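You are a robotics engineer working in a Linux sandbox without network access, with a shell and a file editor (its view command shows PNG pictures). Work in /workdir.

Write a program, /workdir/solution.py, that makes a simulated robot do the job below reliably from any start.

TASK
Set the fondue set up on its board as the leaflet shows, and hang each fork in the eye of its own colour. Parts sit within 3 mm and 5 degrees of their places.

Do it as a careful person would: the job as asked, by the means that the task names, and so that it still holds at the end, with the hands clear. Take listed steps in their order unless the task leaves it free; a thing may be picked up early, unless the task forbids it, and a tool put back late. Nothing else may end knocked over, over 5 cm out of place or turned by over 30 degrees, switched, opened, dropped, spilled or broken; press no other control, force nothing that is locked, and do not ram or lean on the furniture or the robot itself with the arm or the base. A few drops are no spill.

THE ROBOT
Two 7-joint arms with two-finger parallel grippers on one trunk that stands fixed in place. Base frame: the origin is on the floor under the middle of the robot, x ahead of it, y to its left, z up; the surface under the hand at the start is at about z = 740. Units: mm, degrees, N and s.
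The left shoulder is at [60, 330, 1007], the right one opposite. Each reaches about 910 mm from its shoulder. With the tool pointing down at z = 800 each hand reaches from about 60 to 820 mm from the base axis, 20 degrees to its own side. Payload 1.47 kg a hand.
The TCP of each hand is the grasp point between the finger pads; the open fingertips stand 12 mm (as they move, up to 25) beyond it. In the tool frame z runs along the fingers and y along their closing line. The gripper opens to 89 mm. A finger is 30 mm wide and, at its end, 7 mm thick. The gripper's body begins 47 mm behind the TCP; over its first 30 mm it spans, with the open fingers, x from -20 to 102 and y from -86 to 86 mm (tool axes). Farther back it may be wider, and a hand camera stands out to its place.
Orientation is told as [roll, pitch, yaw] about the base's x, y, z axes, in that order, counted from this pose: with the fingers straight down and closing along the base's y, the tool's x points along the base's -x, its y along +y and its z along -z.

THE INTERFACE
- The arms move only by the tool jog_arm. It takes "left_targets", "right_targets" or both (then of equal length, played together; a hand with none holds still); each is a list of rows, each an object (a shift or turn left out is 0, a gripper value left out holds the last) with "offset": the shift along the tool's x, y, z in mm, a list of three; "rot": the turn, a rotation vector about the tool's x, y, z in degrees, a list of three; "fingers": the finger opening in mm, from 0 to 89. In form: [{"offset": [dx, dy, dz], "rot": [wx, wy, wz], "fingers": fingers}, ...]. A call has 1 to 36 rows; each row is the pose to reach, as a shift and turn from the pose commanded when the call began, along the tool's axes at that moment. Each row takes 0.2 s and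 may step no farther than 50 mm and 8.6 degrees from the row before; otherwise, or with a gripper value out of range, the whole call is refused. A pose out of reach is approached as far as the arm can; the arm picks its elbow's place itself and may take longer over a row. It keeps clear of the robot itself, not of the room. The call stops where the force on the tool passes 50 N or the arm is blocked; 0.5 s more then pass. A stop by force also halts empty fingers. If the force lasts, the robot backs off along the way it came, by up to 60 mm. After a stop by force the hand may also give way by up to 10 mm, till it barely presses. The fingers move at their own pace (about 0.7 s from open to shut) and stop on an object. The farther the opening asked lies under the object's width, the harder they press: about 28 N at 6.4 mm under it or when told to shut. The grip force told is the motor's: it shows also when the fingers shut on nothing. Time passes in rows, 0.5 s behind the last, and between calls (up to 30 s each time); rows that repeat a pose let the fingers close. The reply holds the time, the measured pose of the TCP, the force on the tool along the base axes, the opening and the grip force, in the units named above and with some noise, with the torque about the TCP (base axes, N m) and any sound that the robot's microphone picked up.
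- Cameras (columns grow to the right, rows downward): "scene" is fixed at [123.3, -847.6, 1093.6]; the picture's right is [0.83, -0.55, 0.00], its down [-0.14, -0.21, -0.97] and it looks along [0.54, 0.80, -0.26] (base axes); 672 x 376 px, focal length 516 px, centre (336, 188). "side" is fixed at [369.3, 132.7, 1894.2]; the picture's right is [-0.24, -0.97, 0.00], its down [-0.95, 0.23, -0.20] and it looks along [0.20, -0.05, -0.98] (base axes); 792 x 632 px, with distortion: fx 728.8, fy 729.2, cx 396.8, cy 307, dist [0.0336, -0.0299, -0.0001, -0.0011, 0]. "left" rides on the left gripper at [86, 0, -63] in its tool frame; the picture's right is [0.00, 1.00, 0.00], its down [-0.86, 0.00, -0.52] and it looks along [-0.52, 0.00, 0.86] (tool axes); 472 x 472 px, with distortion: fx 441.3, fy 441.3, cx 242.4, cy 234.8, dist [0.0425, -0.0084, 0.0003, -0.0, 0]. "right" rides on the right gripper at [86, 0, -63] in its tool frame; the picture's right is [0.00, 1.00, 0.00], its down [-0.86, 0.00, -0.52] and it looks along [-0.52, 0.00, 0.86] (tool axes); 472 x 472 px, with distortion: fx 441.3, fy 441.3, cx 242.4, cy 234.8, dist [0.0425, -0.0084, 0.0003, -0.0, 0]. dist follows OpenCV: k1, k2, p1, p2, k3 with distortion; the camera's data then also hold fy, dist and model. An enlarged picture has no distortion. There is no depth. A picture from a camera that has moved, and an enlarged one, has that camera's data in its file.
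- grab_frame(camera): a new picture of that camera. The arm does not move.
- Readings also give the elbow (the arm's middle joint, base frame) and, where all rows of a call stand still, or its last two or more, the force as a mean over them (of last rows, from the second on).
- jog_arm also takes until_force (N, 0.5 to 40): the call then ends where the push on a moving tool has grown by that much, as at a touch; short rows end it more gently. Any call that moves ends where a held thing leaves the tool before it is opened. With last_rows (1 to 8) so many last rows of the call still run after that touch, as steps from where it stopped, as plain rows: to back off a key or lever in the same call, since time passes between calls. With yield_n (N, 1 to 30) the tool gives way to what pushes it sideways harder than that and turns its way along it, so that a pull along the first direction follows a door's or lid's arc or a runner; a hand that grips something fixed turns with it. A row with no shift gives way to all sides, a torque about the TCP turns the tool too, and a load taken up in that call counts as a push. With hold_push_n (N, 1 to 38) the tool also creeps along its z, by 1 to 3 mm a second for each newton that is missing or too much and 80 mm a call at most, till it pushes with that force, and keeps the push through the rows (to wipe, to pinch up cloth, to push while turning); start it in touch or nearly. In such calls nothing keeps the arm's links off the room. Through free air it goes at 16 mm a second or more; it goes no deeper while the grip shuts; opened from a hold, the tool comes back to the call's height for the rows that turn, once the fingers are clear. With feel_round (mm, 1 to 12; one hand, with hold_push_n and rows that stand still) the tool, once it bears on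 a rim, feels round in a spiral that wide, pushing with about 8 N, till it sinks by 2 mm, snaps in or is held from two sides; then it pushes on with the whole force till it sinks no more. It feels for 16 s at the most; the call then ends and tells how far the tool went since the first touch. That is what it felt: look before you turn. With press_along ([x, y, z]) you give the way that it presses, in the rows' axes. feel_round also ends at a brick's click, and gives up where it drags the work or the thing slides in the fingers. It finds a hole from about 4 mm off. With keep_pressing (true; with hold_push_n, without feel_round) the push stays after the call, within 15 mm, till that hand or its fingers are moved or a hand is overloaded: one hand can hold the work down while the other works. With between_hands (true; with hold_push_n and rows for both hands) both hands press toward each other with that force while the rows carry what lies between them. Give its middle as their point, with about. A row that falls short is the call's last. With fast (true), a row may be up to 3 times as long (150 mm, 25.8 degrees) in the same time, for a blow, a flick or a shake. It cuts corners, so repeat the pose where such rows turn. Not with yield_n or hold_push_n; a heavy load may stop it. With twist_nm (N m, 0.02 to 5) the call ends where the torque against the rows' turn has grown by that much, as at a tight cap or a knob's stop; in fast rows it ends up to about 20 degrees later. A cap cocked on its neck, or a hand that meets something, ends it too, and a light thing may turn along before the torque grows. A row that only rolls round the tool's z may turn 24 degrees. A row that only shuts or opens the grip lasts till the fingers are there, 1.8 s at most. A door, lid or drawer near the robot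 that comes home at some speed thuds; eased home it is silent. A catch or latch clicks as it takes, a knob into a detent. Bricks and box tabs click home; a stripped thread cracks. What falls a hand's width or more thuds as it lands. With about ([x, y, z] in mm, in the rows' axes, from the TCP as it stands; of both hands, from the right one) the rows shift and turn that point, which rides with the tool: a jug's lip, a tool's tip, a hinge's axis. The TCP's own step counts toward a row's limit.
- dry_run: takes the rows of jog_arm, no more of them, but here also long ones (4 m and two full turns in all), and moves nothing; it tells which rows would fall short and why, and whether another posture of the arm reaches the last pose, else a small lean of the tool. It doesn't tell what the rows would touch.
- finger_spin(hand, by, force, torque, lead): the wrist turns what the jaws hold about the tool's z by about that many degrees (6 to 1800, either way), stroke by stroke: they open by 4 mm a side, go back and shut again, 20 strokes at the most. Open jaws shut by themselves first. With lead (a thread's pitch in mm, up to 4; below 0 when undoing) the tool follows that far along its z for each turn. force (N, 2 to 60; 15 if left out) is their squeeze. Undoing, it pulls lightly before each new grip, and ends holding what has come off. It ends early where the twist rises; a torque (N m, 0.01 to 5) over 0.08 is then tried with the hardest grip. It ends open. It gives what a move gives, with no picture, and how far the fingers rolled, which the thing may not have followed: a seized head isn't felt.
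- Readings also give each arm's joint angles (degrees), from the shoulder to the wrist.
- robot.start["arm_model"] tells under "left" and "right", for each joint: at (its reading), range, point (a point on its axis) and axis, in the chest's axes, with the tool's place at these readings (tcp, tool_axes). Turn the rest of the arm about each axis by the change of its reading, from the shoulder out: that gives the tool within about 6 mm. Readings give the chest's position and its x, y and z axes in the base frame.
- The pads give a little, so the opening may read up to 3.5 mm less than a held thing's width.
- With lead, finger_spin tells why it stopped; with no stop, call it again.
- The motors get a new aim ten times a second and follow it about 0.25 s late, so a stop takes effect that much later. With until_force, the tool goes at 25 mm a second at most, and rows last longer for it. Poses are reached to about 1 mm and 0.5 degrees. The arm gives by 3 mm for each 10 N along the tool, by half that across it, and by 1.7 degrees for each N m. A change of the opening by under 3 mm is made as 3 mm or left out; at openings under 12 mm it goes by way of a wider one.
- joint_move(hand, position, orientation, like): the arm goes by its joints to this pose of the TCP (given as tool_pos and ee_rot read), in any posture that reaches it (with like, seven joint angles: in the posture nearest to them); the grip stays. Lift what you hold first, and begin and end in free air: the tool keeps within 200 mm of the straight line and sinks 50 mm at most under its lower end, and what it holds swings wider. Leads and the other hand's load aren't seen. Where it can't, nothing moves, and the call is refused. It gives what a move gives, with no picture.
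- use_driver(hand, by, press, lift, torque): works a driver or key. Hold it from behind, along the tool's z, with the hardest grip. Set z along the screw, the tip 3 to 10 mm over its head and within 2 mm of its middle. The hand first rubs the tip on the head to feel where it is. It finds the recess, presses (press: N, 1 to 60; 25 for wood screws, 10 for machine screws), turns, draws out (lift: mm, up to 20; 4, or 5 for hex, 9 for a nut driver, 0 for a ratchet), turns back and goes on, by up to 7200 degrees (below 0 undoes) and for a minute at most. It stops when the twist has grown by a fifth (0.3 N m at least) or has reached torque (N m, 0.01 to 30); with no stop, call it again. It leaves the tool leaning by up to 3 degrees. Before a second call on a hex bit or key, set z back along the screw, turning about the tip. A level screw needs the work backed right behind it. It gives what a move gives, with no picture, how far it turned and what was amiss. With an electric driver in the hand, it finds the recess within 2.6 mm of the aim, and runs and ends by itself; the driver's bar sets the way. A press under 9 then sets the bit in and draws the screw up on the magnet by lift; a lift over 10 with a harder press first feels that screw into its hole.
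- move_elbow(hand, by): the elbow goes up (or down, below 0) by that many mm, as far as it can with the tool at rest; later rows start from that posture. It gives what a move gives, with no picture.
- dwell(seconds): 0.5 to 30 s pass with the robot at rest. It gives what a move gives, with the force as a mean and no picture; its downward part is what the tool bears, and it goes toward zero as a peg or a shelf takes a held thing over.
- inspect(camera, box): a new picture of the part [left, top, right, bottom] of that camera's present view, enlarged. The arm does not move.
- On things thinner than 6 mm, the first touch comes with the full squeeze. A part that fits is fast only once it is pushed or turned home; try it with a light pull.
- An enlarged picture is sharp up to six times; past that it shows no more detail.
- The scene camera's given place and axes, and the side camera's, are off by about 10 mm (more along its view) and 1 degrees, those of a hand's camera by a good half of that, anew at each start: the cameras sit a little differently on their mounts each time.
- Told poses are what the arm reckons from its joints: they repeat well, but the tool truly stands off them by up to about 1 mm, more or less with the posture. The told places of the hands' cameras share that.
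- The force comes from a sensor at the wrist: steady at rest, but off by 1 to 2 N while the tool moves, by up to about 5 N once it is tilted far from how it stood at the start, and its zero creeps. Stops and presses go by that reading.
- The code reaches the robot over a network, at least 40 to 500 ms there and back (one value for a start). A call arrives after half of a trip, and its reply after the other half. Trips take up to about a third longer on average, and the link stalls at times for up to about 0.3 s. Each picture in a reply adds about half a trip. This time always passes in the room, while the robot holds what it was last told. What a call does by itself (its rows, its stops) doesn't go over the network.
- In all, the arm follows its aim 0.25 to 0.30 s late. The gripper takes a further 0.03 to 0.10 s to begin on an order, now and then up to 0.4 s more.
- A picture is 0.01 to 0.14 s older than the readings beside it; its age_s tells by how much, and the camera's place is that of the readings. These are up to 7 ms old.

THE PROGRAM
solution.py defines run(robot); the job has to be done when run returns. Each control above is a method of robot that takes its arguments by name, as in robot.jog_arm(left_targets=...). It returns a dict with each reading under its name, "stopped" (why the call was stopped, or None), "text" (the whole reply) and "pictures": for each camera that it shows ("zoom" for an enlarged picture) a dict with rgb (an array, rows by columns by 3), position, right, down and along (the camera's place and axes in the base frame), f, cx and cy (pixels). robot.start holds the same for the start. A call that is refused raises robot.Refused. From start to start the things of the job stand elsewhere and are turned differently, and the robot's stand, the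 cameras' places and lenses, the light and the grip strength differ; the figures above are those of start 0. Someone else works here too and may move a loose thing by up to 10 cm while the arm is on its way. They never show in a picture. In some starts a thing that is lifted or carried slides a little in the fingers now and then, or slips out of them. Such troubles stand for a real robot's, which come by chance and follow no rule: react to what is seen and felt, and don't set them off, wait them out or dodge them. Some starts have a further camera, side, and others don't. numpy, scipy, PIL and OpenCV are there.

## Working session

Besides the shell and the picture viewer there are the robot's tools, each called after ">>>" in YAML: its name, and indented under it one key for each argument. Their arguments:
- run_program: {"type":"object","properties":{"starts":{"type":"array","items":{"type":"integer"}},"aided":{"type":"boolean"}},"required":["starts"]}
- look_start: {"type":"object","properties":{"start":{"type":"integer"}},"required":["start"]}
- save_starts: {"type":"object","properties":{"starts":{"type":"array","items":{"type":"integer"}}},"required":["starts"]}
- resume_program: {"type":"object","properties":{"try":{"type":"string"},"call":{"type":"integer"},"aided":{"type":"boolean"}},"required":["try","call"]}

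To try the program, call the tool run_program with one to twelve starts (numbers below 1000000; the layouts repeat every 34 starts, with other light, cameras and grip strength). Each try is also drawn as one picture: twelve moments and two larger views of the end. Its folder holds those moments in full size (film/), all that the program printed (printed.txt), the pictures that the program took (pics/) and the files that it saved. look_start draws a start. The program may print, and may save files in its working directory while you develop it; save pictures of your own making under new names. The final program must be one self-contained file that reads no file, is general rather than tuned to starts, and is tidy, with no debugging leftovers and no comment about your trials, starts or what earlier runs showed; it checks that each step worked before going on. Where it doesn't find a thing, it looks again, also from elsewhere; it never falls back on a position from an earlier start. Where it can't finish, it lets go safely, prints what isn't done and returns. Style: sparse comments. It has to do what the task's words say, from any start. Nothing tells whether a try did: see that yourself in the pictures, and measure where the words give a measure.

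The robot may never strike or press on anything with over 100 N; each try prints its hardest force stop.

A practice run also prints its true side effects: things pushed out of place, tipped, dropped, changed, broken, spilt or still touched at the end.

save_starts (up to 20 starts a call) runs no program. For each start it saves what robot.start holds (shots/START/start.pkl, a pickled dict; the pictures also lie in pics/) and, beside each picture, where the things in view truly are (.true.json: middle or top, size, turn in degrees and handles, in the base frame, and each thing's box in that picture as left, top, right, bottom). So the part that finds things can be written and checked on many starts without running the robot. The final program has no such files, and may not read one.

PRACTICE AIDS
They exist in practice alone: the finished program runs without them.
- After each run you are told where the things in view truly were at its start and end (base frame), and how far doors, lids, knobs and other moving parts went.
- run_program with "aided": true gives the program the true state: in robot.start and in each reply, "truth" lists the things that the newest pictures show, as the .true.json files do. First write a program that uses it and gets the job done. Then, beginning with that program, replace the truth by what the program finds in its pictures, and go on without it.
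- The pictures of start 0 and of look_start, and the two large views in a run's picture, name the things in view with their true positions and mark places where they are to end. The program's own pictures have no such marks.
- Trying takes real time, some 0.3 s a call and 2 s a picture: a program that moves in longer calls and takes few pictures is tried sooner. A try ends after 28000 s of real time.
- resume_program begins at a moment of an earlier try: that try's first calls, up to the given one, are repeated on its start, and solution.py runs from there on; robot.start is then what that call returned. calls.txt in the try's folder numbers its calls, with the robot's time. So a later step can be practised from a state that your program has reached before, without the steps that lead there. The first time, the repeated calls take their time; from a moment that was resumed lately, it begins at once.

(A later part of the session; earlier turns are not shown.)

```bash
cd /workdir && cat src/f_job.py
```

```text
# ---------------------------------------------------------------- the job

# Where a camera stands to look over the table: x, y to the hand's own side, tilt of the tool.
STATIONS = [(480, 440, 33), (600, 430, 48), (600, 100, 48), (480, 100, 33)]
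MORE_STATIONS = [(420, 270, 28), (450, 600, 36), (600, 560, 52), (630, 270, 52), (540, 0, 36)]
UNSEEN_ROOM = [prism(shift(650), TABLE + 170, half=(500, 900))]
LOOK_BACK = 70.0
BOARD_DISTANCE = 310.0


@dataclass
class Finding:
    seen: Sighting
    looks: Shape
    board: np.ndarray
    views: list


class Room:
    """What is known of the table, and the looking that keeps it true."""

    def __init__(self, robot):
        readings = dict(robot.start)
        self.hands = left, right = Hand(robot, readings, "left"), Hand(robot, readings, "right")
        left.other, right.other = right, left
        self.parked, self.things = set(), []
        self.board = self.leaflet = None
        self.slat = None  # as it was laid out
        self.brink = 0.0  # x of the table's front edge
        self.surveyed = self.board_in_doubt = self.slat_in_doubt = False

    def pose_of(self, thing):
        return thing.pose if thing.sits is None else self.board @ thing.sits

    def fixtures(self):
        board, behind = self.board, self.leaflet @ shift(250)
        return [prism(board @ shift(-100), TABLE + BOARD_TOP, half=(155, 85)), prism(board, TABLE + EYE_TOP, 47),
                prism(behind, TABLE + 265, half=(250, 210), lean=LEAFLET_LEAN),
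                *[prism(board @ shift(*at), TABLE + 38, 11) for at in SOCKETS]]

    def obstacles(self, but=None):
        if self.leaflet is None:
            return UNSEEN_ROOM
        obstacles = self.fixtures() + ([] if self.surveyed else [prism(shift(650), TABLE + 90, half=(500, 900))])
        for thing in self.things:
            obstacles += thing.holder
            if thing is not but and self.pose_of(thing) is not None:
                bears = thing.sits is not None and thing.kind.radius > 10
                obstacles += thing.kind.prisms(self.pose_of(thing), 10 if bears else 0)
        return obstacles

    def placed(self, board):
        return [(thing.kind.shape, board @ thing.sits) for thing in self.things if thing.sits is not None]

    def scene(self):
        """The edges of the board and of all that is in place on it."""
        scene = BOARD_EDGES
        for shape, pose in self.placed(np.eye(4)):
            scene = scene.joined(shape, pose)
        return scene

    def go(self, plan, load=np.zeros((0, 4))):
        if plan is None:
            raise OutOfReach("no arm gets there")
        if not plan.hand.other.busy:
            self.park(plan.hand.other)
        self.parked.discard(plan.hand)
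        plan.hand.travel(plan.posture, self.obstacles(), load, self.brink)

    def park(self, hand):
        if hand not in self.parked:
            pose = shift(330, hand.side * 560, 1080) @ pointing(hand.side * 20, 10)
            plan = choose([(0, hand, None, [pose, pose])], [1], 89, self.obstacles())
            if plan is None:
                raise Setback(f"the {hand.name} hand has no place to wait")
            hand.travel(plan.posture, self.obstacles())
            self.parked.add(hand)

    def view_from(self, options):
        """A picture from the best of the options (cost, hand, pose) that an arm gets to."""
        options = [(cost, hand, pose, [shift(z=40) @ pose, pose]) for cost, hand, pose in options]
        for _ in range(3):
            plan = choose(options, [1], 89, grown(self.obstacles(), 15, 15))
            if plan is None:
                break
            with suppress(OutOfReach):
                self.go(plan)
                if plan.hand.opening < 80:
                    plan.hand.fingers(89)
                plan.hand.move(plan.choice)
                return plan.hand.look()
            options = [option for option in options
                       if option[1] is not plan.hand or apart(option[2], plan.choice)[1] > 20]
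        raise OutOfReach("no camera gets there")

    def viewpoints(self, target, distance, hands, bearing, tilt):
        return [(0.12 * abs(swing - bearing) + 0.35 * abs(lean - tilt) + 30 * (1 - near) + 4 * (hand in self.parked),
                 hand, viewpoint(target, pointing(hand.bearing(frame(target)) + swing, lean), near * distance))
                for hand in hands or self.hands for swing in range(-75, 76, 15)
                for lean in (10, 22, 33, 45, 58) for near in (1, 0.85)]

    def view_of(self, target, distance, hands=None, bearing=0, tilt=33):
        return self.view_from(self.viewpoints(target, distance, hands, bearing, tilt))

    def station_views(self, stations):
        for hand in sorted(self.hands, key=lambda hand: hand in self.parked):
            for x, y, tilt in stations:
                poses = [shift(x - back, hand.side * y, 1180) @ pointing(0, tilt) @ frame(-CAMERA[:3, 3])
                         for back in (0, 30, 60)]
                with suppress(OutOfReach):
                    yield self.view_from([(8 * i, hand, pose) for i, pose in enumerate(poses)])

    def views_round(self, hints):
        for distance, hint in itertools.product((300, 420), hints):
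            with suppress(OutOfReach):
                yield self.view_of((*hint[:2, 3], TABLE + 20), distance)

    def survey(self):
        views = list(self.station_views(STATIONS))
        for hand in self.hands:
            hand.balance = np.median([white_balance(view) for view in views if view.hand is hand], 0)
        self.find_board(views)
        self.find_leaflet(views)
        for hand in sorted(self.hands, key=lambda hand: hand in self.parked):
            self.calibrate(hand)
            hand.mount = hand.mount @ squint([view for view in views if view.hand is hand], BOARD_DISTANCE)
        self.find_leaflet(views)
        self.brink = table_edge(views)
        self.things = fondue_set(self.board)
        self.identify(views)
        if any(thing.pose is None for thing in self.things):
            self.identify(views + list(self.station_views(MORE_STATIONS)))
        self.surveyed = True

    def find_board(self, views):
        """Searches the views, and then from elsewhere, for the board with all that is in place on it."""
        looks = replace(self.scene(), paint=BOARD.paint)
        further = ([view] for view in self.station_views(MORE_STATIONS[::-1] + STATIONS))
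        for batch in itertools.chain([views], further):
            sightings = [seen for view in batch for seen in search(view, looks, shift(z=TABLE), 2)]
            best = max(sightings, key=lambda seen: seen.quality, default=None)
            if best and best.quality > 0.55:
                self.board = best.pose
                return
        raise Setback("the board is not to be seen")

    def board_view(self, hands=None, bearing=0, tilt=33):
        return self.view_of(apply(self.board, [(-85, 0, 80)])[0], BOARD_DISTANCE, hands, bearing, tilt)

    def refind_board(self, thing):
        """The thing may be lying in its place, so what it would hide there does not count."""
        view, others = self.board_view(), [(thing.kind.shape, self.board @ thing.place)]
        if self.track_board(view, 12, others).edges < 0.5:
            self.find_board([view])
        views = [self.board_view(bearing=bearing) for bearing in (-45, 45)]
        others = [(thing.kind.shape, self.board @ thing.place)]
        board = self.follow_board(views[-1], 12, others)
        self.board = refine(views, BOARD, board, level(BOARD, 3, 1), board @ shift(-100), others + self.placed(board))
        self.board_in_doubt = False

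    def find_leaflet(self, views):
        behind = shift(self.board[0, 3] + 180, self.board[1, 3], TABLE)
        stages = [((160, 330, 24), (10, 15, 4)), ((12, 20, 4), (2, 4, 1))]
        self.leaflet = best_painted(views, LEAFLET, behind, stages)[0]

    def calibrate(self, hand):
        """Finds how the camera sits on this hand, from several views of the board."""
        for _ in range(4):
            views, poses = [], []
            for bearing, tilt in ((0, 33), (60, 33), (0, 58), (-60, 33), (0, 10)):
                view = self.board_view([hand], bearing, tilt)
                seen = track(view, BOARD, self.board, level(BOARD, 22, 4, 12), (10, 10, 10, 1, 1, 3))
                if seen.edges < 0.5:
                    self.find_board([view])
                    break
                views.append(view)
                poses.append(seen.pose)
            else:
                board, correction, misfit = calibrate(views, BOARD, poses, self.board)
                if misfit < 1.3:
                    self.board, hand.mount = board, hand.mount @ correction
                    return
        raise Setback(f"the {hand.name} camera's views of the board disagree")

    def track_board(self, view, span, others):
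        spread = level(BOARD, span / 2, span / 8)
        return track(view, self.scene(), self.board, level(BOARD, span, span / 4), spread, view.middle, others, 120)

    def follow_board(self, view, span, others):
        seen = self.track_board(view, span, others)
        if seen.edges < 0.36:
            self.board_in_doubt = True
            raise Setback("the board has been moved")
        return seen.pose

    def measure_board(self, view, others):
        """Where a picture shows the board. In the end only its own edges count, as the parts on it have play."""
        board = self.follow_board(view, 6, others)
        if offset(board @ inverse(self.board) @ view.middle, view.middle) > 3.5:
            self.board, self.board_in_doubt = board, True
        return refine([view], BOARD, board, level(BOARD, 1, 0.4), view.middle, others + self.placed(board))

    def weighed(self, board, kind):
        """Between what was known of the board and what is seen now; a wide part hides much of it."""
        return between(self.board, board, [0.4 if kind.radius > 60 else 0.8])[0]

    def taken(self):
        return self.fixtures() + [prism for thing in self.things if self.pose_of(thing) is not None
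                                  for prism in thing.kind.prisms(self.pose_of(thing))]

    def oriented(self, views, kind, pose, margin=0.0):
        """The pose; or, of a lying rod, the pose end for end if the pictures show it so."""
        if not (kind.rod and lies(pose)):
            return pose
        pivot, ways = shift(z=kind.centre), []
        for swing in (0, 180):
            poses = np.array([pose @ pivot @ turn("x", swing + angle) @ inverse(pivot) for angle in range(-3, 4)])
            scores = sum(view.edge_score(poses, *view.facing(kind.rod.tail, poses[3], 2), 1.5) for view in views)
            overhangs = kind.axis(poses[3], 2)[:, 0].min() < self.brink - 30
            ways.append((scores.max() - 0.5 * overhangs, poses[scores.argmax()]))
        return ways[1][1] if ways[1][0] > ways[0][0] + margin else pose

    def identify(self, views):
        """Gives each thing that is not yet in sight the best free sighting of its kind, as it is laid out."""
        missing, found = [thing for thing in self.things if thing.pose is None], []
        for kind, view in itertools.product(dict.fromkeys(thing.kind for thing in missing), views):
            rest, looks = kind.rests[0]
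            for seen in search(view, looks, rest, 5 if kind.shape is LEG else 2, self.taken()):
                pose = self.oriented(views, kind, seen.pose)
                found.append((0.6 * agreement(views, looks, pose).quality + 0.4 * seen.quality, kind, pose, looks))
        for score, kind, pose, looks in sorted(found, key=lambda entry: -entry[0]):
            thing = next((thing for thing in missing if thing.kind is kind and thing.pose is None), None)
            if thing and score > 0.6 and room_gaps(pose[None, :3, 3] + (0, 0, 5), 0, self.taken())[0] > 3:
                self.note(thing, pose, looks, views)

    def note(self, thing, pose, looks, views):
        """Records where a loose thing is, and what it rests on."""
        thing.pose, thing.looks = pose, looks
        if looks is LEG_IN_BLOCK:
            thing.holder = [prism(pose, TABLE + 25, 28)]
        elif thing.kind.hangs and not self.surveyed:
            thing.holder = [rod(*apply(pose, ends), radius, TABLE + top) for ends, radius, top in RACK_PARTS]
        elif thing.kind.shape is RING and (thing.holder or not self.surveyed):
            with suppress(Setback):
                slat = self.find_slat(views, pose, 91)
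                thing.holder = [prism(slat, TABLE + 12, half=(60, 19))]
                self.slat = slat if self.slat is None else self.slat

    def find_slat(self, views, near, span):
        stages = [((span, span, 90), (7, 7, 9)), ((6, 6, 8), (2, 2, 2))]
        slat, score = best_painted(views, SLAT, shift(*near[:2, 3], TABLE), stages, self.brink + 15)
        if score < 0.72:
            raise Setback("the slat is not to be seen")
        return slat

    def rests(self, thing):
        return thing.kind.rests + [(shift(z=TABLE + thing.place[2, 3]), thing.kind.shape.bare)]

    def find(self, thing, hints):
        """Looks for a thing until there is no doubt; if doubt remains, the likeliest finding is taken."""
        best, trust = None, 0.0
        for finding in filter(None, self.findings(thing, hints)):
            seated = thing.kind.rod is not None and thing.fits(finding.seen.pose, finding.board)
            if finding.seen.edges + 0.1 * seated > trust:
                best, trust = finding, finding.seen.edges + 0.1 * seated
            if trust > thing.kind.sure:
                break
        if best is None:
            raise DeadEnd("it is not to be seen")
        if not thing.settle(best.seen.pose, best.board):
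            self.note(thing, best.seen.pose, best.looks, best.views)

    def findings(self, thing, hints):
        """Examines the thing's place, what may be it round the hints, and then what may be it all over the table."""
        kind, place, tried = thing.kind, self.board @ thing.place, []
        if any(offset(hint, place) < 110 for hint in hints):
            with suppress(OutOfReach):
                yield self.examine(thing, [(turned_like(place, hints[-1], kind.period), kind.shape.bare)])
        for view in itertools.chain(self.views_round(hints), self.station_views(STATIONS + MORE_STATIONS)):
            sightings = [(seen.quality + 0.1 * self.borne(thing, seen.pose), seen.pose, looks)
                         for rest, looks in self.rests(thing) for seen in search(view, looks, rest, 2, self.taken())
                         if seen.edges > 0.37 and self.possible(thing, seen.pose)]
            guesses = [guess for merit, *guess in sorted(sightings, key=lambda entry: -entry[0]) if merit > 0.64]
            for middle in [kind.middle(pose) for pose, _ in guesses[:4]]:
                if all(length(middle - other) > 30 for other in tried):
                    tried.append(middle)
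                    here = [guess for guess in guesses if length(kind.middle(guess[0]) - middle) <= 30]
< truncated lines 290-541 >
...     for step, span in enumerate((12, 5)):
            hand.move(self.pick_keys(thing, grip)[step])
            self.confirm(hand.look(), thing, span)
        if offset(thing.pose, planned) > 9:
            raise Setback("it has been moved")
        tool = thing.pose @ grip.pose
        hand.move(tool @ shift(z=-42))
        if hand.feel(tool, 5, 4) and apart(hand.pose, tool)[0] > 6:
            raise Setback(f"the fingers met something {apart(hand.pose, tool)[0]:.0f} mm short of it")
        hand.fingers(0)
        if not hand.holds:
            raise Setback(f"the fingers closed to {hand.gap:.0f} mm")
        held = inverse(hand.pose) @ thing.pose
        return shift(y=inverse(grip.pose)[1, 3] - held[1, 3]) @ held

    def carry(self, hand, kind, held, way):
        """The ring goes in short stretches: once it tips between the pads, it would sweep the table."""
        for stretch in np.split(way, (1, 2, 4, 6) if kind.shape is RING else ()):
            hand.move(*stretch @ inverse(held), pace=25)
            if not hand.holds:
                raise Setback("it has slipped")
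            if kind.shape is RING and trails(hand.look(), kind, held):
                self.withdraw(hand)
                raise Setback("it has tipped between the pads")

    def measure_held(self, view, kind, held):
        """Where the held thing is; it may have slid between the pads."""
        shape, pads = kind.shape.bare, view.tool @ shift(z=16)
        span, spread = (2, 1.5, 2, 0, 0, 0), np.array([1, 1, 1, 0.4, 1.2, 0.4])
        if kind.period:  # pinched at its rim, it droops and swings
            span, spread = (0, 0, 2, 4, 0, 6), np.array([0.5, 1, 1, 2.5, 1.2, 3])
        firm = track(view, shape, view.tool @ held, span, spread, pads, lever=50).pose
        spread = np.maximum(spread, (3, 0, 3, 0, 3, 0))
        slid = track(view, shape, firm, (13, 0, 13, 0, 14, 0), spread, pads, lever=50).pose
        merit, doubt = partial(view.evidence, shape, par=0.1), 0.07 * len(view.outline(shape, firm)[0])
        if kind.rod:
            slid = swung(view, kind, slid, merit)
        behind = [(Backdrop(view.facing(self.scene(), self.board, 2)[0]), self.board)]
        return slid if merit(slid, behind) > merit(firm, behind) + doubt else firm

    def measure_fork(self, view, kind, held, board):
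        """The handle's end shows where a held fork is, but only an enlarged picture of the rest how it leans."""
        pads, spread = view.tool @ shift(z=16), (3, 1, 3, 0.4, 1, 0.4)
        squared = held @ turn("z", yaw_of(inverse(held)))  # two flats of the handle lie on the pads
        pose = track(view, FORK_END, view.tool @ squared, (13, 0, 13, 0, 0, 0), spread, pads).pose
        ends = view.project(kind.axis(pose, 2))
        half = np.ptp(ends, axis=0).max() / 2 + 52
        middle = np.clip(ends.mean(0) - (0, 8), half, view.size - half)
        close = view.hand.look(np.r_[middle - half, middle + half].astype(int).tolist())
        pose = track(close, FORK_END, pose, (1, 0.5, 1, 0, 0, 0), spread, pads).pose
        ray = unit(kind.axis(pose, 2)[1] - close.camera[:3, 3])
        merit = partial(close.evidence, FORK_BODY, others=[(EYE_RIMS, board)], step=0.35, par=0.1)
        fits = [swung(close, kind, shift(*depth * ray) @ pose, merit) for depth in range(-9, 10, 3)]
        pose = max(fits, key=lambda fit: close.evidence(kind.shape, fit, [(EYE_RIMS, board)]) + merit(fit))
        needed = np.clip(0.3 * len(close.outline(FORK_BODY, pose)[0]), 10, 28)
        if merit(pose, others=()) < needed or judge(close, FORK_END, pose).edges < 0.45:
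            raise Setback("it cannot be made out between the pads")
        return close, pose

    def sight(self, hand, thing, held, board=None):
        """Measures the held thing, in the tool's frame, and the board with one look."""
        kind, view = thing.kind, hand.look()
        if kind.hangs:
            close, pose = self.measure_fork(view, kind, held, self.board if board is None else board)
        else:
            close, pose = view, self.measure_held(view, kind, held)
        seen = inverse(view.tool) @ pose
        others = [(kind.shape, pose)]
        if board is None:
            return seen, self.measure_board(view, others)
        span, spread = level(BOARD, 2 * kind.hangs, 0), level(BOARD, 0.5, 0.1)
        return seen, track(close, BOARD_EDGES, board, span, spread, close.middle, others + self.placed(board)).pose

    def witness(self, hand, thing, held):
        """Measures the held pot against the board with the other hand's camera, which sees more of it."""
        kind, pose, arm = thing.kind, hand.pose @ held, [(Balls(hand.balls()), np.eye(4))]
        others, marks = arm + [(self.scene(), self.board)], [apply(pose, points) for _, points in POT.bare.paint]
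        options = [(cost + sum(40 * hidden(points, tool @ CAMERA, others).mean() for points in marks), other, tool)
                   for cost, other, tool in self.viewpoints(kind.middle(pose), 330, [hand.other], 0, 58)]
        thing.pose = pose
        try:
            view = self.view_from(options)
        finally:
            self.park(hand.other)
            thing.pose = None
        looks = POT_BODY if hidden(marks[-1], view.camera, others).mean() > 0.7 else POT.bare
        seen = judge(view, looks, locate([view], looks, pose, kind.centre, 0, others), others)
        if seen.edges < 0.65 or seen.share < 0.4:
            raise OutOfReach("the other hand has no view of it")
        if looks is POT_BODY:  # the handle is hidden, but the pads still have the same spot of the rim
            before, now = (apply(inverse(each) @ hand.pose, [(0, 0, 16)])[0] for each in (pose, seen.pose))
            seen.pose = seen.pose @ turn("z", np.degrees(np.arctan2(now[1], now[0]) - np.arctan2(before[1], before[0])))
        board = self.measure_board(view, arm + [(looks, seen.pose)])
        return inverse(hand.pose) @ self.board @ inverse(board) @ seen.pose, self.board

    def lower(self, hand, kind, tool):
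        """Goes down until the thing bears, and past a catch; gives how far above the tool's pose it ends."""
        for force in (kind.weight + 3, kind.weight + 8):
            stages = [(kind.engage - 25, 1.5), (8, 5)] * (kind.engage > 40) + [(-5 - force, 1.5)]
            if not any(hand.feel(shift(z=height) @ tool, force, pace)
                       for height, pace in stages if tool[2, 3] + height < hand.aim[2, 3]):
                self.board_in_doubt = True
                raise Setback("nothing bears it in its place")
            if not hand.holds:
                raise Setback("it slipped out")
            high = hand.pose[2, 3] - tool[2, 3]
            if not 2.2 < high < min(kind.engage + 1, 100):
                break
        return high

    def deliver(self, hand, thing, held):
        """Brings the held thing from above its place into it; gives its pose."""
        kind = thing.kind
        snug = min(max(kind.engage / 2, kind.engage - 7), 15)
        held, board = self.sight(hand, thing, held)
        for attempt in range(3):
            for again in (True, False):
                goal = turned_like(self.weighed(board, kind) @ thing.place, hand.pose @ held, kind.period)
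                hand.move(shift(z=kind.engage + 10) @ goal @ inverse(held), pace=25)
                if again:
                    held, board = self.sight(hand, thing, held, board)
                    hand.aim = hand.pose
                if again and kind.shape is POT:
                    with suppress(OutOfReach):
                        held, board = self.witness(hand, thing, held)
            miss = goal @ shift(*spot(120 * attempt, min(attempt, 1)))
            if self.lower(hand, kind, miss @ inverse(held)) <= snug:
                return goal
            hand.move(at_height(hand.aim, (goal @ inverse(held))[2, 3] + kind.engage + 10), pace=15)
        self.board_in_doubt = True
        raise Setback("it does not go in")

    def let_go(self, hand, thing, pose):
        hand.fingers(hand.width + 10)
        hand.move(*self.leave_keys(thing, pose, hand.aim)[1:])

    def transfer(self, thing):
        """One try at bringing a loose thing into its place, or to a spot from which that can be done."""
        kind, direct = thing.kind, self.plan_direct(thing)
        detour = self.plan_stopover(thing) if direct is None or len(thing.misses) % 4 == 3 else None
        plan = detour or direct
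        if plan is None:
            raise DeadEnd("no hand can take it to its place")
        hand, (grip, way, end), planned = plan.hand, plan.choice, thing.pose
        thing.misses.append((hand, planned @ grip.pose))
        held = self.pick(plan, thing)
        origin, thing.pose, lifted = thing.pose, None, None
        way = np.array([origin @ inverse(planned) @ way[0], *way[1:]])
        try:
            self.carry(hand, kind, held, way)
            if detour:
                self.set_down(hand, thing, end, held)
                thing.misses.clear()
                return self.find(thing, [end])
            if lies(origin):
                lifted = Plan(hand, None, hand.posture)
                self.go(self.plan_stand(hand, thing, grip), kind.balls(held))
            goal = self.deliver(hand, thing, held)
        except Setback:
            self.slat_in_doubt = self.slat is not None
            hand.call("dwell", seconds=1)
            if hand.holds:
                self.take_back(hand, thing, held, way, lifted)
                self.set_down(hand, thing, origin, held)
            elif hand.pinches:
                self.find_room(hand, thing, held)
            raise
        self.let_go(hand, thing, goal)
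        thing.placings += 1
        if kind.shape is POT or not self.verify(hand.look(), thing, goal):
            self.find(thing, [goal])

    def take_back(self, hand, thing, held, way, lifted):
        """Retraces the way of the held thing; lifted is where a rod was before it was stood up."""
        pose, clear = hand.aim @ held, self.board @ thing.place @ shift(z=thing.kind.engage + 30)
        if offset(pose, clear) < 20 and pose[2, 3] < clear[2, 3]:
            hand.move(at_height(pose, clear[2, 3]) @ inverse(held), pace=25)
        if lifted:
            self.go(lifted, thing.kind.balls(held))
        nearest = length((way - hand.aim @ held)[:, :3, 3]).argmin()
        hand.move(*way[nearest::-1] @ inverse(held), pace=25)

    def find_room(self, hand, thing, held):
        """Takes a thing that has swung between the pads over a free spot. A ring on edge is leaned right side up."""
        lean = turn("x", -50 * np.sign(held[1, 3]) * (thing.kind.shape is RING))
        tools = [(0.5 * i, goal @ shift(z=30) @ pointing(bearing, 0) @ lean @ shift(z=-thing.kind.sweep))
                 for i, goal in enumerate(self.free_spots(thing, 0, hand.pose)) for bearing in range(-180, 180, 30)]
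        options = [(cost, hand, shift(z=90) @ tool, [shift(z=90) @ tool, shift(z=-25) @ tool]) for cost, tool in tools]
        plan = choose(options, [3], hand.gap + 11, self.obstacles())
        self.go(plan, np.array([(0, 0, thing.kind.sweep, thing.kind.sweep)]))
        hand.move(plan.choice, pace=25)

    def set_down(self, hand, thing, pose, held):
        tool = pose @ inverse(held)
        hand.move(shift(z=35) @ tool, pace=25)
        hand.feel(shift(z=-14 - thing.kind.weight) @ tool, thing.kind.weight + 3)
        self.let_go(hand, thing, pose)

    def withdraw(self, hand):
        """Puts down whatever the fingers are shut on, and rises into free air."""
        if hand.busy:
            if hand.pinches:
                hand.feel(at_height(hand.aim, TABLE + 25), 6, 5)
            hand.fingers(hand.gap + 11)
        for back in (0, 50):
            with suppress(Setback):
                pose = hand.aim @ shift(z=-back)
                return hand.move(pose, at_height(pose, max(pose[2, 3], TABLE + 250)), pace=25)

    def fit(self, thing):
        """Brings the thing into its place, with several tries; gives what is amiss, or None."""
        hints, trouble, patience = [], None, 16
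        while patience > 0:
            patience -= 1
            try:
                if self.board_in_doubt:
                    self.refind_board(thing)
                if self.pose_of(thing) is None:
                    self.find(thing, hints)
                if thing.sits is None:
                    hints, trouble = [thing.pose], "it sits badly"
                    self.transfer(thing)
                if thing.sits is not None:
                    return None
            except Setback as setback:
                trouble, thing.pose = setback, None
                patience -= 3 * isinstance(setback, DeadEnd)
                for hand in set(self.hands) - self.parked:
                    hints = [hand.pose] + hints[-1:]
                    self.withdraw(hand)
        return trouble

    def put_slat_back(self):
        """A part that slips may knock the ring's slat aside; tells whether it ends where it was laid out."""
        grips = [Grip(0.35 * tilt, pinch(bearing, tilt, 2, 11, 38), 38, 56) for bearing in (0, 180) for tilt in (0, 20)]
        slat = Thing("slat", Kind(SLAT, 63, (0, 12), 12, 0, grips, []), inverse(self.board) @ self.slat, looks=SLAT)
        next(thing for thing in self.things if thing.kind.shape is RING).holder = []
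        for distance in (340, 440) * 4:
            try:
                slat.pose = self.find_slat([self.view_of(self.slat[:3, 3], distance)], self.slat, 182)
                if offset(slat.pose, self.slat) < 35 and abs(wrap(yaw_of(slat.pose) - yaw_of(self.slat), 180)) < 20:
                    return True
                plan = self.plan_carry(slat, self.slat, 180, grips)
                if plan:
                    held, (_, way, end) = self.pick(plan, slat), plan.choice
                    self.carry(plan.hand, slat.kind, held, way)
                    self.set_down(plan.hand, slat, end, held)
            except Setback:
                for hand in set(self.hands) - self.parked:
                    self.withdraw(hand)
        return False

    def work(self):
        self.survey()
        for thing in self.things:
            trouble = self.fit(thing)
            if trouble:
                print(f"The {thing.name} is not in place: {trouble}")
                if not thing.kind.hangs:
                    break
        if self.slat_in_doubt and not self.put_slat_back():
            print("The ring's slat could not be put back.")


def run(robot):
    job = Job(robot)
    try:
        job.work()
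    except Setback as setback:
        print("Stopped:", setback)
    for hand in sorted(job.hands, key=lambda hand: hand in job.parked):
        with suppress(Setback):
            job.park(hand)
    undone = [thing.name for thing in job.things if thing.sits is None] if job.things else ["everything"]
    print("Not done: " + ", ".join(undone) if undone else "The fondue set is up.")
```

```bash
cd /workdir && sed -n 286,545p src/f_job.py
```

```text
            for middle in [kind.middle(pose) for pose, _ in guesses[:4]]:
                if all(length(middle - other) > 30 for other in tried):
                    tried.append(middle)
                    here = [guess for guess in guesses if length(kind.middle(guess[0]) - middle) <= 30]
                    with suppress(OutOfReach):
                        yield self.examine(thing, here, [view])

    def examine(self, thing, guesses, earlier=()):
        """Looks from two sides at guesses (pose, looks) for one spot; gives a finding if the thing may be there."""
        pose, looks = guesses[0]
        kind, board = thing.kind, self.board
        target, distance = kind.middle(pose), 230 + 0.5 * kind.sweep
        first = self.view_of(target, distance, None, -45, 58)
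        views = [*earlier, first, self.view_of(target, distance, [first.hand], 45, 58)]
        if offset(pose, board @ thing.place) < 40:
            board = self.measure_board(views[-1], [(looks, pose)])
            others = [(looks, pose)] + self.placed(board)
            board = at_height(refine(views[-2:], BOARD, board, (3, 3, 3, 0, 0, 0.5), frame(target), others), TABLE)
        others, bare = [(self.scene(), board)], kind.shape.bare
        free = locate(views, looks, pose, kind.centre, 35 if earlier else 6, others)
        roughs = [free] + [guess[0] for guess in guesses]
        fits = [(1 if self.borne(thing, fit) else 0.85, fit, own)
                for fit, own in self.at_rest(views, thing, roughs, others)]
        if self.borne(thing, free) and not any(alike(fit[1], free, kind.centre, 6, 2.5) for fit in fits):
            fits.append((0.8 if kind.rod else 0.9, free, replace(looks.bare, contrast=1)))
        fits = [(weight * sum(view.evidence(bare, fit, others) for view in views),
                 agreement(views, own if own.contrast < 1 else own.bare, fit, others), own)
                for weight, fit, own in fits if self.possible(thing, fit)]
        fits = [fit for fit in fits if fit[1].edges > 0.8 * kind.sure and fit[1].quality > 0.6]
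        if not fits:
            return None
        _, seen, looks = max(fits, key=lambda fit: fit[0])
        return Finding(replace(seen, pose=self.oriented(views, kind, kind.unrolled(seen.pose))), looks, board, views)

    def at_rest(self, views, thing, roughs, others):
        """(pose, looks) for each usual way of lying that looks like one of the rough poses."""
        kind, place, tried = thing.kind, self.board @ thing.place, []
        for rough, (rest, looks) in itertools.product(roughs, self.rests(thing)):
            centre, height = (rough @ shift(z=kind.centre))[None, :3, 3], (rest @ shift(z=kind.centre))[2, 3]
            at = views[0].ground(views[0].project(centre), height)[0]
            pose = standing(*at[:2], 0, yaw_of(kind.unrolled(rough))) @ rest
            sunk = offset(pose, place) < 10 and 1 < place[2, 3] - pose[2, 3] < 10
            known = any(own is looks and max(apart(other, pose)) < 2 for other, own in tried)
            if alike(pose, rough, kind.centre, 25, 12) and not sunk and not known:
                tried.append((pose, looks))
                pose = track(views[-1], looks, pose, level(looks, 4, 2), level(looks, 2, 2), others=others).pose
                yield refine(views, looks, pose, level(looks, 2, 2), frame(kind.middle(pose)), others), looks

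    def borne(self, thing, pose):
        """Whether the thing could rest so: not in the table, and not in the air."""
        kind = thing.kind
        axis, girth = kind.axis(pose, 12), (2 if kind.hangs else kind.radius) * np.sin(np.radians(lean_of(pose)))
        heights = axis[:, 2] - girth - TABLE
        propped = room_gaps(axis, kind.radius, self.obstacles(but=thing)).min() < 8
        return heights.min() > -4 - girth / 2 and (propped or (heights.max() < 12 if kind.rod else heights.min() < 5))

    def possible(self, thing, pose):
        """Whether the pose is over the table, and not that of another thing, a fixture or a picture on the leaflet."""
        kind, (board, tree, leaflet, *others) = thing.kind, self.fixtures()
        middle, axis = kind.middle(pose), kind.axis(pose, 12)
        steep_fork = kind.hangs and abs(lean_of(pose) - 90) > 30  # the leaflet's margin looks like one
        others += grown([leaflet], 20 * steep_fork)
        loose = [other for other in self.things if other is not thing and other.sits is None and other.pose is not None]
        others += [prism for other in loose for prism in other.kind.prisms(other.pose)]
        if (middle[0] < self.brink - 25 or room_gaps(axis + (0, 0, 5), 0, [board]).min() <= 0
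                or room_gaps(middle[None], min(9, kind.radius - 6), others)[0] <= 0
                or (not kind.rod and room_gaps(middle[None] * (1, 1, 0), 5, [tree])[0] <= 0)):
            return False
        return not any(other.kind is kind and length(kind.middle(self.board @ other.sits) - middle) < 10
                       for other in self.things if other.sits is not None)

    def confirm(self, view, thing, span):
        """Measures a loose thing anew."""
        looks, others = thing.looks, [(self.scene(), self.board)]
        seen = track(view, looks, thing.pose, level(looks, span, span / 2), level(looks, 3, 2), others=others)
        alright = seen.edges > 0.4 if seen.paint > 0.5 else seen.edges > 0.8 and not thing.kind.hangs
        if not alright or self.oriented([view], thing.kind, seen.pose, 0.15) is not seen.pose:
            raise Setback("it is not as it was")
        thing.pose = seen.pose

    def verify(self, view, thing, pose):
        """Whether one picture leaves no doubt that the thing sits in its place, near this pose."""
        looks = thing.kind.shape.bare
        board = self.weighed(self.measure_board(view, [(looks, pose)]), thing.kind)
        others = [(self.scene(), board)]
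        seen = track(view, looks, pose, level(looks, 3, 4), level(looks, 2, 2), others=others)
        free = track(view, looks, seen.pose, (8, 8, 6, 0, 0, 0), (4, 4, 4, 5, 5, 3), others=others)
        return seen.edges > max(0.5, free.edges - 0.06) and seen.paint > 0.45 and thing.settle(seen.pose, board)


def alike(a, b, centre, distance, angle):
    """Whether two poses have nearly the same axis, and the same point at this height on it."""
    relative = inverse(a @ shift(z=centre)) @ b @ shift(z=centre)
    return length(relative[:3, 3]) < distance and lean_of(relative) < angle


def swung(view, kind, pose, merit):
    """The best fit of a held rod that has swung between the pads; the pose has its upper end about right."""
    end = frame(kind.axis(pose, 2)[1], view.tool[:3, :3])
    poses = swings(end, pose, np.outer(np.arange(-18, 18, 0.5), (0, 0, 0, 0, 1, 0)))
    return refine([view], kind.shape, max(poses, key=merit), (3, 1, 3, 0.4, 2, 0.4), end)


def trails(view, kind, held):
    """Whether a thing that is held by its rim has tipped so far that it touches down."""
    pads = view.tool @ shift(z=12) @ turn("y", np.degrees(np.arctan2(held[0, 2], held[2, 2])))
    pose = track(view, kind.shape.bare, view.tool @ held, (0, 0, 0, 44, 12, 6), (3, 3, 3, 3, 3, 3), pads, lever=50).pose
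    return lean_of(pose) > 14 and pose[2, 3] - kind.depth(pose) < TABLE + 18


def likeness(a, b):
    """From 1 for two poses of the tool that put the fingers in the same places, down to 0."""
    tips = (apply(a, [(0, 0, 22)]) - apply(b, [(0, 0, 22)]))[0] * (1, 1, 4)
    return ramp(length(tips) + 40 * length(np.cross(a[:3, 1], b[:3, 1])) + 15 * length(a[:3, 2] - b[:3, 2]), 40, 0)


def carry_way(start, goal, radius, obstacles, brink):
    """Points for the underside of a load. They keep it low and over bare table, where a fall does little harm."""
    t, aside = np.linspace(0, 1, 9)[:, None], unit(np.cross(goal - start, (0, 0, 1)))
    ways = np.array([start + (goal - start) * t + aside * 3 * t * (1 - t) * (a + (b - a) * t)
                     for a, b in itertools.product(range(-300, 301, 60), repeat=2)]) * (1, 1, 0)
    steps, levels = np.diff(ways, axis=1), TABLE + np.arange(45, 330, 10)
    ground = ways[:, :-1, None] + steps[:, :, None] * np.linspace(0, 1, 4)[:, None]
    points = ground[..., None, :] + np.outer(levels, (0, 0, 1))
    clear = (room_gaps(points, 22, grown(obstacles, radius)) > 0) & (room_gaps(points + (0, 0, 150), 95, obstacles) > 0)
    heights = levels[(~clear[..., :-1]).sum(-1).max(-1)]
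    risks = 60 * (room_gaps(ground, radius, obstacles) < 10) + 200 * ramp(ground[..., 0], brink + 150, brink + 40)
    best = (length(steps) * (heights - TABLE + 30 + risks.mean(-1))).sum(1).argmin()
    ways[best, :, 2] = np.maximum(np.r_[start[2], heights[best]], np.r_[heights[best], goal[2]])
    return ways[best]


class Job(Room):
    """Puts the things in their places."""

    def pick_keys(self, thing, grip):
        tool = thing.pose @ grip.pose
        return [thing.kind.viewpoint(thing.pose, tool), tool @ shift(z=-LOOK_BACK), tool]

    def leave_keys(self, thing, goal, tool):
        return [tool, tool @ shift(z=-45), thing.kind.viewpoint(goal, tool)]

    def usable(self, thing, grips):
        """(cost, hand, grip) for the grips that keep the fingers off the table; what has failed costs more."""
        def dread(hand, tool):
            return sum(5 * (other is hand) + 20 * likeness(tool, failed) for other, failed in thing.misses)

        return [(grip.cost + 3 * (hand in self.parked) + dread(hand, thing.pose @ grip.pose), hand, grip)
                for hand in self.hands for grip in grips if grip.clears(thing.pose)]

    def plan_direct(self, thing):
        if not lies(thing.pose):
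            return self.plan_carry(thing, self.board @ thing.place, thing.kind.period, thing.kind.grips)
        return self.plan_lift(thing) if thing.kind.rod else None

    def plan_carry(self, thing, goal, period, grips):
        """One of the grips, and a way to the goal; this may be turned about the vertical by whole periods."""
        kind, start, obstacles, options = thing.kind, thing.pose, self.obstacles(but=thing), []
        attitudes = between(start, turn("z", yaw_of(start) - yaw_of(goal)) @ goal, np.minimum(np.arange(9) / 4, 1))
        hang, sweep = max(map(kind.depth, attitudes)), max(kind.sweep, lies(start) * np.abs(kind.extent).max())
        ends = start[:3, 3] + (0, 0, 50 - hang), goal[:3, 3] + (0, 0, min(kind.engage, 25) + 35 - hang)
        points = carry_way(*ends, sweep, obstacles, self.brink)

        @cache
        def way(spin, lift):
            return np.array([frame(point + (0, 0, hang + lift), (turn("z", spin * i / 8) @ attitude)[:3, :3])
                             for i, (point, attitude) in enumerate(zip(points, attitudes))])

        for cost, hand, grip in self.usable(thing, grips):
            tool, natural = start @ grip.pose, hand.bearing(goal) - hand.bearing(start)
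            swing = abs(wrap(yaw_of(tool) + 180 - hand.bearing(tool)))
            if (swing > 100 and lean_of(tool) < 165 and lean_of(start) < 5) or not grip.clears(goal):
                continue
            first, pick = wrap(yaw_of(goal) - yaw_of(start), period) if period else natural, self.pick_keys(thing, grip)
            for spin in [first + n * (period or 30) for n in range(-2, 3) if abs(first + n * period) < 280]:
                end = at_height(way(spin, 0)[-1], goal[2, 3])
                leave, bother = self.leave_keys(thing, end, end @ grip.pose), 0.04 * swing + 0.03 * abs(spin - natural)
                options += [(cost + bother + 0.3 * lift, hand, (grip, way(spin, lift), end),
                             [*pick, *way(spin, lift) @ grip.pose, *leave]) for lift in (0, 80)]
        return choose(options, [2, 3, 2] + [2] * 8 + [2, 2, 2], grips[0].opening, obstacles)

    def plan_lift(self, thing):
        """A grip on a lying rod, for a hand that can also stand it in its place."""
        grips, options = thing.kind.rod.end_grips, []
        for (cost, hand, grip), outwards in itertools.product(self.usable(thing, grips), (0, -70, 90)):
            raised = shift(*spot(hand.bearing(thing.pose), outwards), 170) @ thing.pose
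            way = [shift(z=50) @ thing.pose, raised]
            keys = self.pick_keys(thing, grip) + [pose @ grip.pose for pose in way]
            risk = max(0, self.brink + 90 - raised[0, 3]) / 5 + abs(outwards) / 40
            options.append((cost + risk, hand, (grip, way, None), keys))
        while options:
            plan = choose(options, [2, 3, 2, 4], grips[0].opening, self.obstacles(but=thing))
            if plan is None or self.plan_stand(plan.hand, thing, plan.choice[0]):
                return plan
            options = [option for option in options if option[1] is not plan.hand]
        return None

    def plan_stand(self, hand, thing, grip):
        """A side from which to bring the thing, upright, over its place."""
        place, obstacles, options = self.board @ thing.place, self.obstacles(but=thing), []
        for swing in range(-105, 106, 15):
            goal = standing(*place[:3, 3], hand.bearing(place) + swing + 180)
            above = shift(z=thing.kind.engage + 10) @ goal
            before = above @ shift(120, 0, 30)
            tips = segment(*[apply(pose, [(0, 0, thing.kind.extent[0])])[0] for pose in (before, above)], 20)
            if room_gaps(tips, 0, obstacles).min() > 8:
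                keys = [before @ grip.pose, above @ grip.pose] + self.leave_keys(thing, goal, goal @ grip.pose)
                options.append((0.1 * abs(swing), hand, None, keys))
        return choose(options, [3, 5, 2, 2], grip.opening, obstacles)

    def free_spots(self, thing, lean, near):
        """Some poses on the table, with this lean, that are clear of everything; the handiest come first."""
        kind, obstacles, spots, chosen = thing.kind, self.obstacles(but=thing), [], []
        for x, y in itertools.product(range(400, 700, 30), range(-540, 541, 30)):
            goal = shift(x, y, TABLE + kind.depth(turn("y", lean))) @ turn("y", -lean)
            free = room_gaps(kind.axis(goal, 8) * (1, 1, 0), kind.sweep, obstacles).min()
            if free > 22 and x > self.brink + 100:
                spots.append((np.hypot(x - 530, abs(y) - 330) + 0.3 * offset(goal, near) - 9 * min(free, 40), goal))
        for _, goal in sorted(spots, key=lambda entry: entry[0]):
            if all(offset(goal, other) > 80 for other in chosen):
                chosen.append(goal)
        return chosen

    def plan_stopover(self, thing):
        """A way to a spot from which the thing can go on. A tipped part is righted as far as a hand can turn it."""
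        kind, start, lean = thing.kind, thing.pose, lean_of(thing.pose)
        families, stages = [kind.grips], [(0, 0, 0)]
        if kind.rod and (kind.hangs or lean > 8):
            families = kind.lying_grips
            stages = [(90, 360, roll) for roll in ((0, 45, -45, 90, -90) if lean < 70 else (0,))]
        elif lies(start):
            families = kind.lying_grips
            stages = [(to, 90, 0) for to in (0, 20, 40, 90) if 45 < lean - to < 112] + [(lean, 360, 0)]
        for to, period, roll in stages:
            thing.pose = start @ turn("z", roll)
            for goal in self.free_spots(thing, to, start):
                plans = [self.plan_carry(thing, goal, period, grips) for grips in families]
                plan = max(filter(None, plans), key=lambda plan: plan.score, default=None)
                if plan and ((to and not kind.rod) or self.plan_direct(replace(thing, pose=plan.choice[2], misses=[]))):
                    return plan
        thing.pose = start
        return None

    def plan_rescue(self, thing):
        """Any way of getting a lying thing out of a corner and onto open table."""
        kind, pose = thing.kind, thing.pose
        tries = itertools.product([*kind.lying_grips, *kind.rough_grips(pose)], self.free_spots(thing, lean_of(pose), pose))
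        return next(filter(None, (self.plan_carry(thing, goal, 0, grips) for grips, goal in tries)), None)

    def pick(self, plan, thing):
        """Takes the thing; gives its pose in the tool's frame."""
        hand, grip, planned = plan.hand, plan.choice[0], thing.pose
        self.go(plan)
        hand.width = grip.width
        hand.fingers(grip.opening)
        for step, span in enumerate((12, 5)):
            hand.move(self.pick_keys(thing, grip)[step])
            self.confirm(hand.look(), thing, span)
        if offset(thing.pose, planned) > 9:
            raise Setback("it has been moved")
```

```bash
cd /workdir && cat src/e_things.py
```

```text
# ---------------------------------------------------------------- grips and things

LYING = turn("y", -90)


@dataclass(eq=False)
class Grip:
    cost: float
    pose: np.ndarray  # of the tool, in the thing's frame
    width: float  # between the pads
    opening: float  # that clears the thing
    rough: bool = False  # the thing turns as it likes between the closing pads, so the width is a guess

    def clears(self, pose):
        """Whether the fingers are above the table when the thing has this pose."""
        tips = [(x, 0, fingertip(self.width)) for x in (15, -15)]
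        return apply(pose @ self.pose, tips)[:, 2].min() > TABLE + 0.6


def pinch(bearing, tilt, low, top, width):
    """The tool's pose across a part's z axis; the pads bear on it between the heights low and top."""
    angle = np.radians(tilt)
    back = np.clip(0.4 * (top - low) / np.tan(max(angle, 0.01)), 7, 15 * np.cos(angle))
    return turn("z", bearing) @ shift(-back, 0, low) @ pointing(0, tilt) @ shift(15, 0, -fingertip(width))


def round_grips(low, top, width, opening, tilts):
    return [Grip(0.35 * tilt, pinch(bearing, tilt, low, top, width), width, opening)
            for bearing in range(-180, 180, 15) for tilt in tilts]


def ring_grips():
    depths = [(0, -9, 0), (4, -9, 12), (9, -9, 24), (8, 0.8, 0)]
    return [Grip(cost, turn("z", lug + angle) @ shift(46.2) @ pinch(bearing, tilt, low, 7, 15), 14.5, 27)
            for lug in (90, 210, 330) for angle in (45, 60, 75) for bearing in (90, -90) for cost, low, tilt in depths]


def pot_grips():
    """Grips on the rim. They cost more where the camera looks away from the pot, and on the side of the fork tree."""
    rim = shift(63.5, 0, 68) @ turn("y", 10)
    return [Grip(0.45 * abs(tilt - 12) + 0.03 * abs(angle) + 8 * (angle * bearing > 7200) + 7 * (angle < -30),
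                 turn("z", 180 + angle) @ rim @ pinch(bearing, tilt, -24 - tilt / 5, 0, 6), 7.5, 26)
            for angle in range(-135, 136, 15) for bearing in (90, -90) for tilt in (0, 15, 30)]


def end_grips(height, width, opening, depths, tilts):
    """Grips on a rod that lies with its x axis up; the camera looks along it, past its upper end."""
    return [Grip(abs(tilt - tilts[0]) + 2 * (depths[0] - depth),
                 shift(-depth, 0, height) @ pointing(180, tilt) @ shift(-15, 0, -fingertip(width)), width, opening)
            for tilt in tilts for depth in depths]


def cross_grips(heights, width, opening, depths):
    """Grips from above on a lying rod."""
    return [Grip(0.3 * tilt + 3 * i + 2 * (depths[0] - depth),
                 shift(z=height) @ inverse(LYING) @ pinch(bearing, tilt, -depth, 6, width), width, opening)
            for i, height in enumerate(heights) for depth in depths for bearing in (0, 180) for tilt in (0, 15, 30, 45)]


def lengthwise_grips():
    """Grips on the two ends of a lying leg, for when it has rolled against something or out of easy reach."""
    rises = [(tilt, back, back * np.tan(np.radians(tilt))) for tilt in (0, 8, 14, 20, 28, 38, 50, 58)
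             for back in range(0, 28, 3) if back < 30 * np.cos(np.radians(tilt)) - 1]
    return [Grip(6 + 0.1 * tilt + 0.6 * rise ** 2 + 0.3 * abs(back - 15) * (tilt < 10) + 8 * (back == 0),
                 shift(z=40) @ inverse(LYING) @ turn("z", side) @ shift(-back, 0, -5) @ pointing(0, tilt)
                 @ shift(15, 0, -fingertip(80)), 80, 89)
            for side in (90, -90) for tilt, back, rise in rises if rise < 6.2]


def waist_grips(height, width):
    """Grips on a round part that lies over; they close on its level diameter, about which it is then righted."""
    return [Grip(0.4 * abs(aside) + 1.5 * (8 - depth),
                 shift(z=height) @ pointing(bearing, tilt) @ shift(aside, 0, depth - fingertip(width)),
                 width, width + 16)
            for bearing in (0, 180) for tilt in range(-180, 180, 10) for depth in (8, 4) for aside in (0, 9, -9)]


def rests(shape, height=0.0, pose=np.eye(4)):
    """(pose at x = y = 0, looks) on the table and on the board."""
    return [(shift(z=TABLE + height) @ pose, shape), (shift(z=TABLE + BOARD_TOP + height) @ pose, shape.bare)]


def tipped_rests(shape, colour, radius, centre, heights):
    """The rests of a round part that lies over, from its centre's height at each lean. Its sides mirror the table."""
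    found = []
    for lean, height in heights.items():
        pose = turn("y", -lean) @ shift(z=-centre)
        inner, outer = (apply(inverse(pose), discs(0, r, count=12)) for r in (0.5 * radius, 1.3 * radius + 8))
        paint = [("not table", inner), (colour, inner), ("table", outer)]
        found += rests(replace(shape, paint=paint, reach=radius * (lean < 180), contrast=0.62), height, pose)
    return found


@dataclass
class Rod:
    """What more there is to a long thing, which is stood up in the hand if it lies."""

    tail: Shape  # tells one end from the other
    end_grips: list


@dataclass(eq=False)
class Kind:
    shape: Shape
    radius: float
    extent: tuple  # along its z axis
    centre: float  # the height on its axis about which it is sought
    engage: float  # how deep it goes into its place
    grips: list  # while it stands
    rests: list  # the ways in which it may lie; the first is how it is laid out
    lying_grips: list = ()  # families of grips in which it can be moved while it lies over
    weight: float = 0.5
    period: float = 0.0  # the turn that brings it into the same place again; 0 if any will do
    sure: float = 0.67  # edges that agree as well as this are its own
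    rod: Rod = None

    @property
    def hangs(self):
        return self.extent[0] < 0

    @property
    def sweep(self):
        return 126 if self.shape is POT else self.radius

    def depth(self, pose):
        """How far it reaches below its origin."""
        return self.radius * np.sin(np.radians(lean_of(pose))) - min(np.multiply(self.extent, pose[2, 2]))

    def unrolled(self, pose):
        """The pose in the turn about its own axis that the grips reckon with, if that turn does not show."""
        if self.period or lean_of(pose) < 8:
            return pose
        return unrolled(pose) if lean_of(pose) < 172 else pose @ turn("z", yaw_of(pose))

    def middle(self, pose):
        return apply(pose, [(30 * (self.shape is POT), 0, self.centre)])[0]

    def viewpoint(self, pose, tool):
        view = viewpoint(self.middle(pose), tool, 200 + self.sweep * 0.8)
        return at_height(view, max(view[2, 3], TABLE + 170, tool[2, 3] + 60))

    def axis(self, pose, count):
        return apply(pose, np.outer(np.linspace(*self.extent, count), (0, 0, 1)))

    def rough_grips(self, pose):
        """Families of grips that take a lying thing askew."""
        def family(points, bearings, width, opening):
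            floor, yaw = pose[2, 3] - self.depth(pose), yaw_of(pose)
            return [Grip(0.3 * tilt, inverse(pose) @ standing(x, y, floor, yaw) @ pinch(bearing, tilt, 1.5, 12, width),
                         width, opening, True)
                    for x, y, _ in points for bearing in bearings for tilt in (0, 12, 24, 36, 48, 58)]

        if not self.rod:
            span = np.hypot(2 * self.radius, self.extent[1])
            return [family([self.middle(pose)], range(-180, 180, 15), 0.7 * span, min(span + 12, 89))]
        points = apply(pose, [(0, 0, self.centre + along) for along in (-24, -8, 8, 24)])
        return [family(points, (skew, -skew, 180 + skew, 180 - skew), 12, 22 + 0.8 * skew) for skew in (0, 15, 30, 45)]

    def balls(self, pose):
        return np.c_[self.axis(pose, 7), np.full(7, self.radius + 8)]

    def prisms(self, pose, lower=0.0):
        a, b = self.axis(pose, 2)
        top = max(a[2], b[2]) + self.radius * np.sin(np.radians(lean_of(pose))) - lower
        prisms = [rod(a, b, self.radius, top)]
        if self.shape is POT:
            prisms.append(rod(*apply(pose, [(75, 0, 58), (115, 0, 58)]), 12, top + lower))
        return prisms


@dataclass(eq=False)
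class Thing:
    name: str
    kind: Kind
    place: np.ndarray  # in the board's frame
    pose: np.ndarray = None  # while it is loose and in sight
    looks: Shape = None  # as it lies there
    sits: np.ndarray = None  # in the board's frame, once it is in place
    holder: list = field(default_factory=list)
    misses: list = field(default_factory=list)  # (hand, pose of its grip) of the tries that came to nothing
    placings: int = 0

    def fits(self, pose, board):
        distance, angle = apart(turned_like(board @ self.place, pose, self.kind.period), pose)
        return distance < 2.6 and angle < (2.5 if self.placings < 3 else 4)

    def settle(self, pose, board):
        """Records that it sits in its place, if this pose is near enough to that."""
        if self.fits(pose, board):
            self.sits = inverse(board) @ pose
        return self.sits is not None


def fondue_set(board):
    """The things in the leaflet's order; of like things, the far ones come first."""
    def far_first(at):
        return -apply(board, [(*at, 0)])[0, :2] @ (1, 0.5)

    def stove(z, yaw=0):
        return standing(STOVE_X, 0, z, yaw)

    def fork(shape):
        ends = end_grips(29.5, 12.5, 22, (10.8, 8, 5.3, 4), (60, 64, 56, 68, 52))
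        grips = [replace(grip, pose=turn("z", yaw) @ grip.pose) for yaw in range(0, 360, 15) for grip in ends[::4]]
        shaft = [replace(grip, cost=grip.cost + 15) for grip in cross_grips((-60, -85, -110), 3.6, 14, (5.3, 4))]
        return Kind(shape, 6.5, (-150, 35), 0, 115, grips, rests(shape, RACK, LYING)[:1] + rests(shape, 6.5, LYING),
                    [cross_grips((-15, -28, 5, 22), 12.5, 22, (8, 5.3, 4)), shaft], sure=0.6, rod=Rod(SHAFT, ends))

    bowl = Kind(BOWL, 29, (0, 26), 18, 6, round_grips(9, 25, 57.5, 74, (0, 12, 24, 36)),
                rests(BOWL) + tipped_rests(BOWL, "wood", 29, 18, {90: 29, 180: 8}), [waist_grips(13, 57.5)])
    tin = Kind(TIN, 23.5, (0, 32), 22, 23, round_grips(24.5, 31.5, 46.5, 62, (0, 10, 20, 30)),
               rests(TIN) + tipped_rests(TIN, "not wood", 23.5, 22, {90: 23.5, 180: 10}), [waist_grips(16, 46.5)])
    cover = Kind(COVER, 29, (0, 14), 10, 10, round_grips(2.5, 13, 57.5, 74, (0, 12, 24, 33)),
                 rests(COVER) + tipped_rests(COVER, "wood", 29, 10, {90: 29, 180: 4}), [waist_grips(5.5, 57.5)])
    snuffer = Kind(SNUFFER, 19, (0, 24), 11, 6, round_grips(12, 23, 15.5, 32, (0, 12, 24, 36, 46)),
                   rests(SNUFFER) + tipped_rests(SNUFFER, "not wood", 19, 11, {129: 13.1, 180: 13}),
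                   [waist_grips(7.5, 37.5)])
    leg = Kind(LEG, 6, (0, 80), 35, 18, round_grips(46, 70, 11.5, 28, (12, 24, 36, 48, 57)),
               rests(LEG_IN_BLOCK, 5)[:1] + rests(LEG_LYING, 6, LYING @ shift(z=-35)) + rests(LEG),
               [cross_grips((35, 20, 55), 11.5, 28, (4.8, 3.5)), lengthwise_grips()],
               sure=0.48, rod=Rod(PIN, end_grips(62, 11.5, 28, (4.8, 3.5), (52, 48, 56, 60, 44))))
    ring = Kind(RING, 74, (0, 8), 6, 10, ring_grips(), rests(RING, 12)[:1] + rests(RING), weight=1, period=120)
    pot = Kind(POT, 66, (0, 69), 48, 10, pot_grips(), rests(POT), weight=4.5, period=360)
    guard = Kind(GUARD, 68, (0, 26), 18, 10, round_grips(13.5, 25, 78.5, 89, (0, 10, 20, 30)), rests(GUARD), weight=1)
    forks = {colour: fork(fork_shape(colour)) for colour in EYES}
    return [Thing("burner bowl", bowl, stove(20)), Thing("fuel tin", tin, stove(24)),
            Thing("burner cover", cover, stove(46)), Thing("snuffer", snuffer, stove(54)),
            *[Thing(f"leg {i + 1}", leg, shift(*at, 20)) for i, at in enumerate(sorted(SOCKETS, key=far_first))],
            Thing("stove ring", ring, stove(90)), Thing("pot", pot, stove(90, -90)),
            Thing("splash guard", guard, stove(149)),
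            *[Thing(f"{colour} fork", forks[colour], shift(*EYES[colour], EYE_TOP + 35))
              for colour in sorted(EYES, key=lambda colour: far_first(EYES[colour]))]]
```

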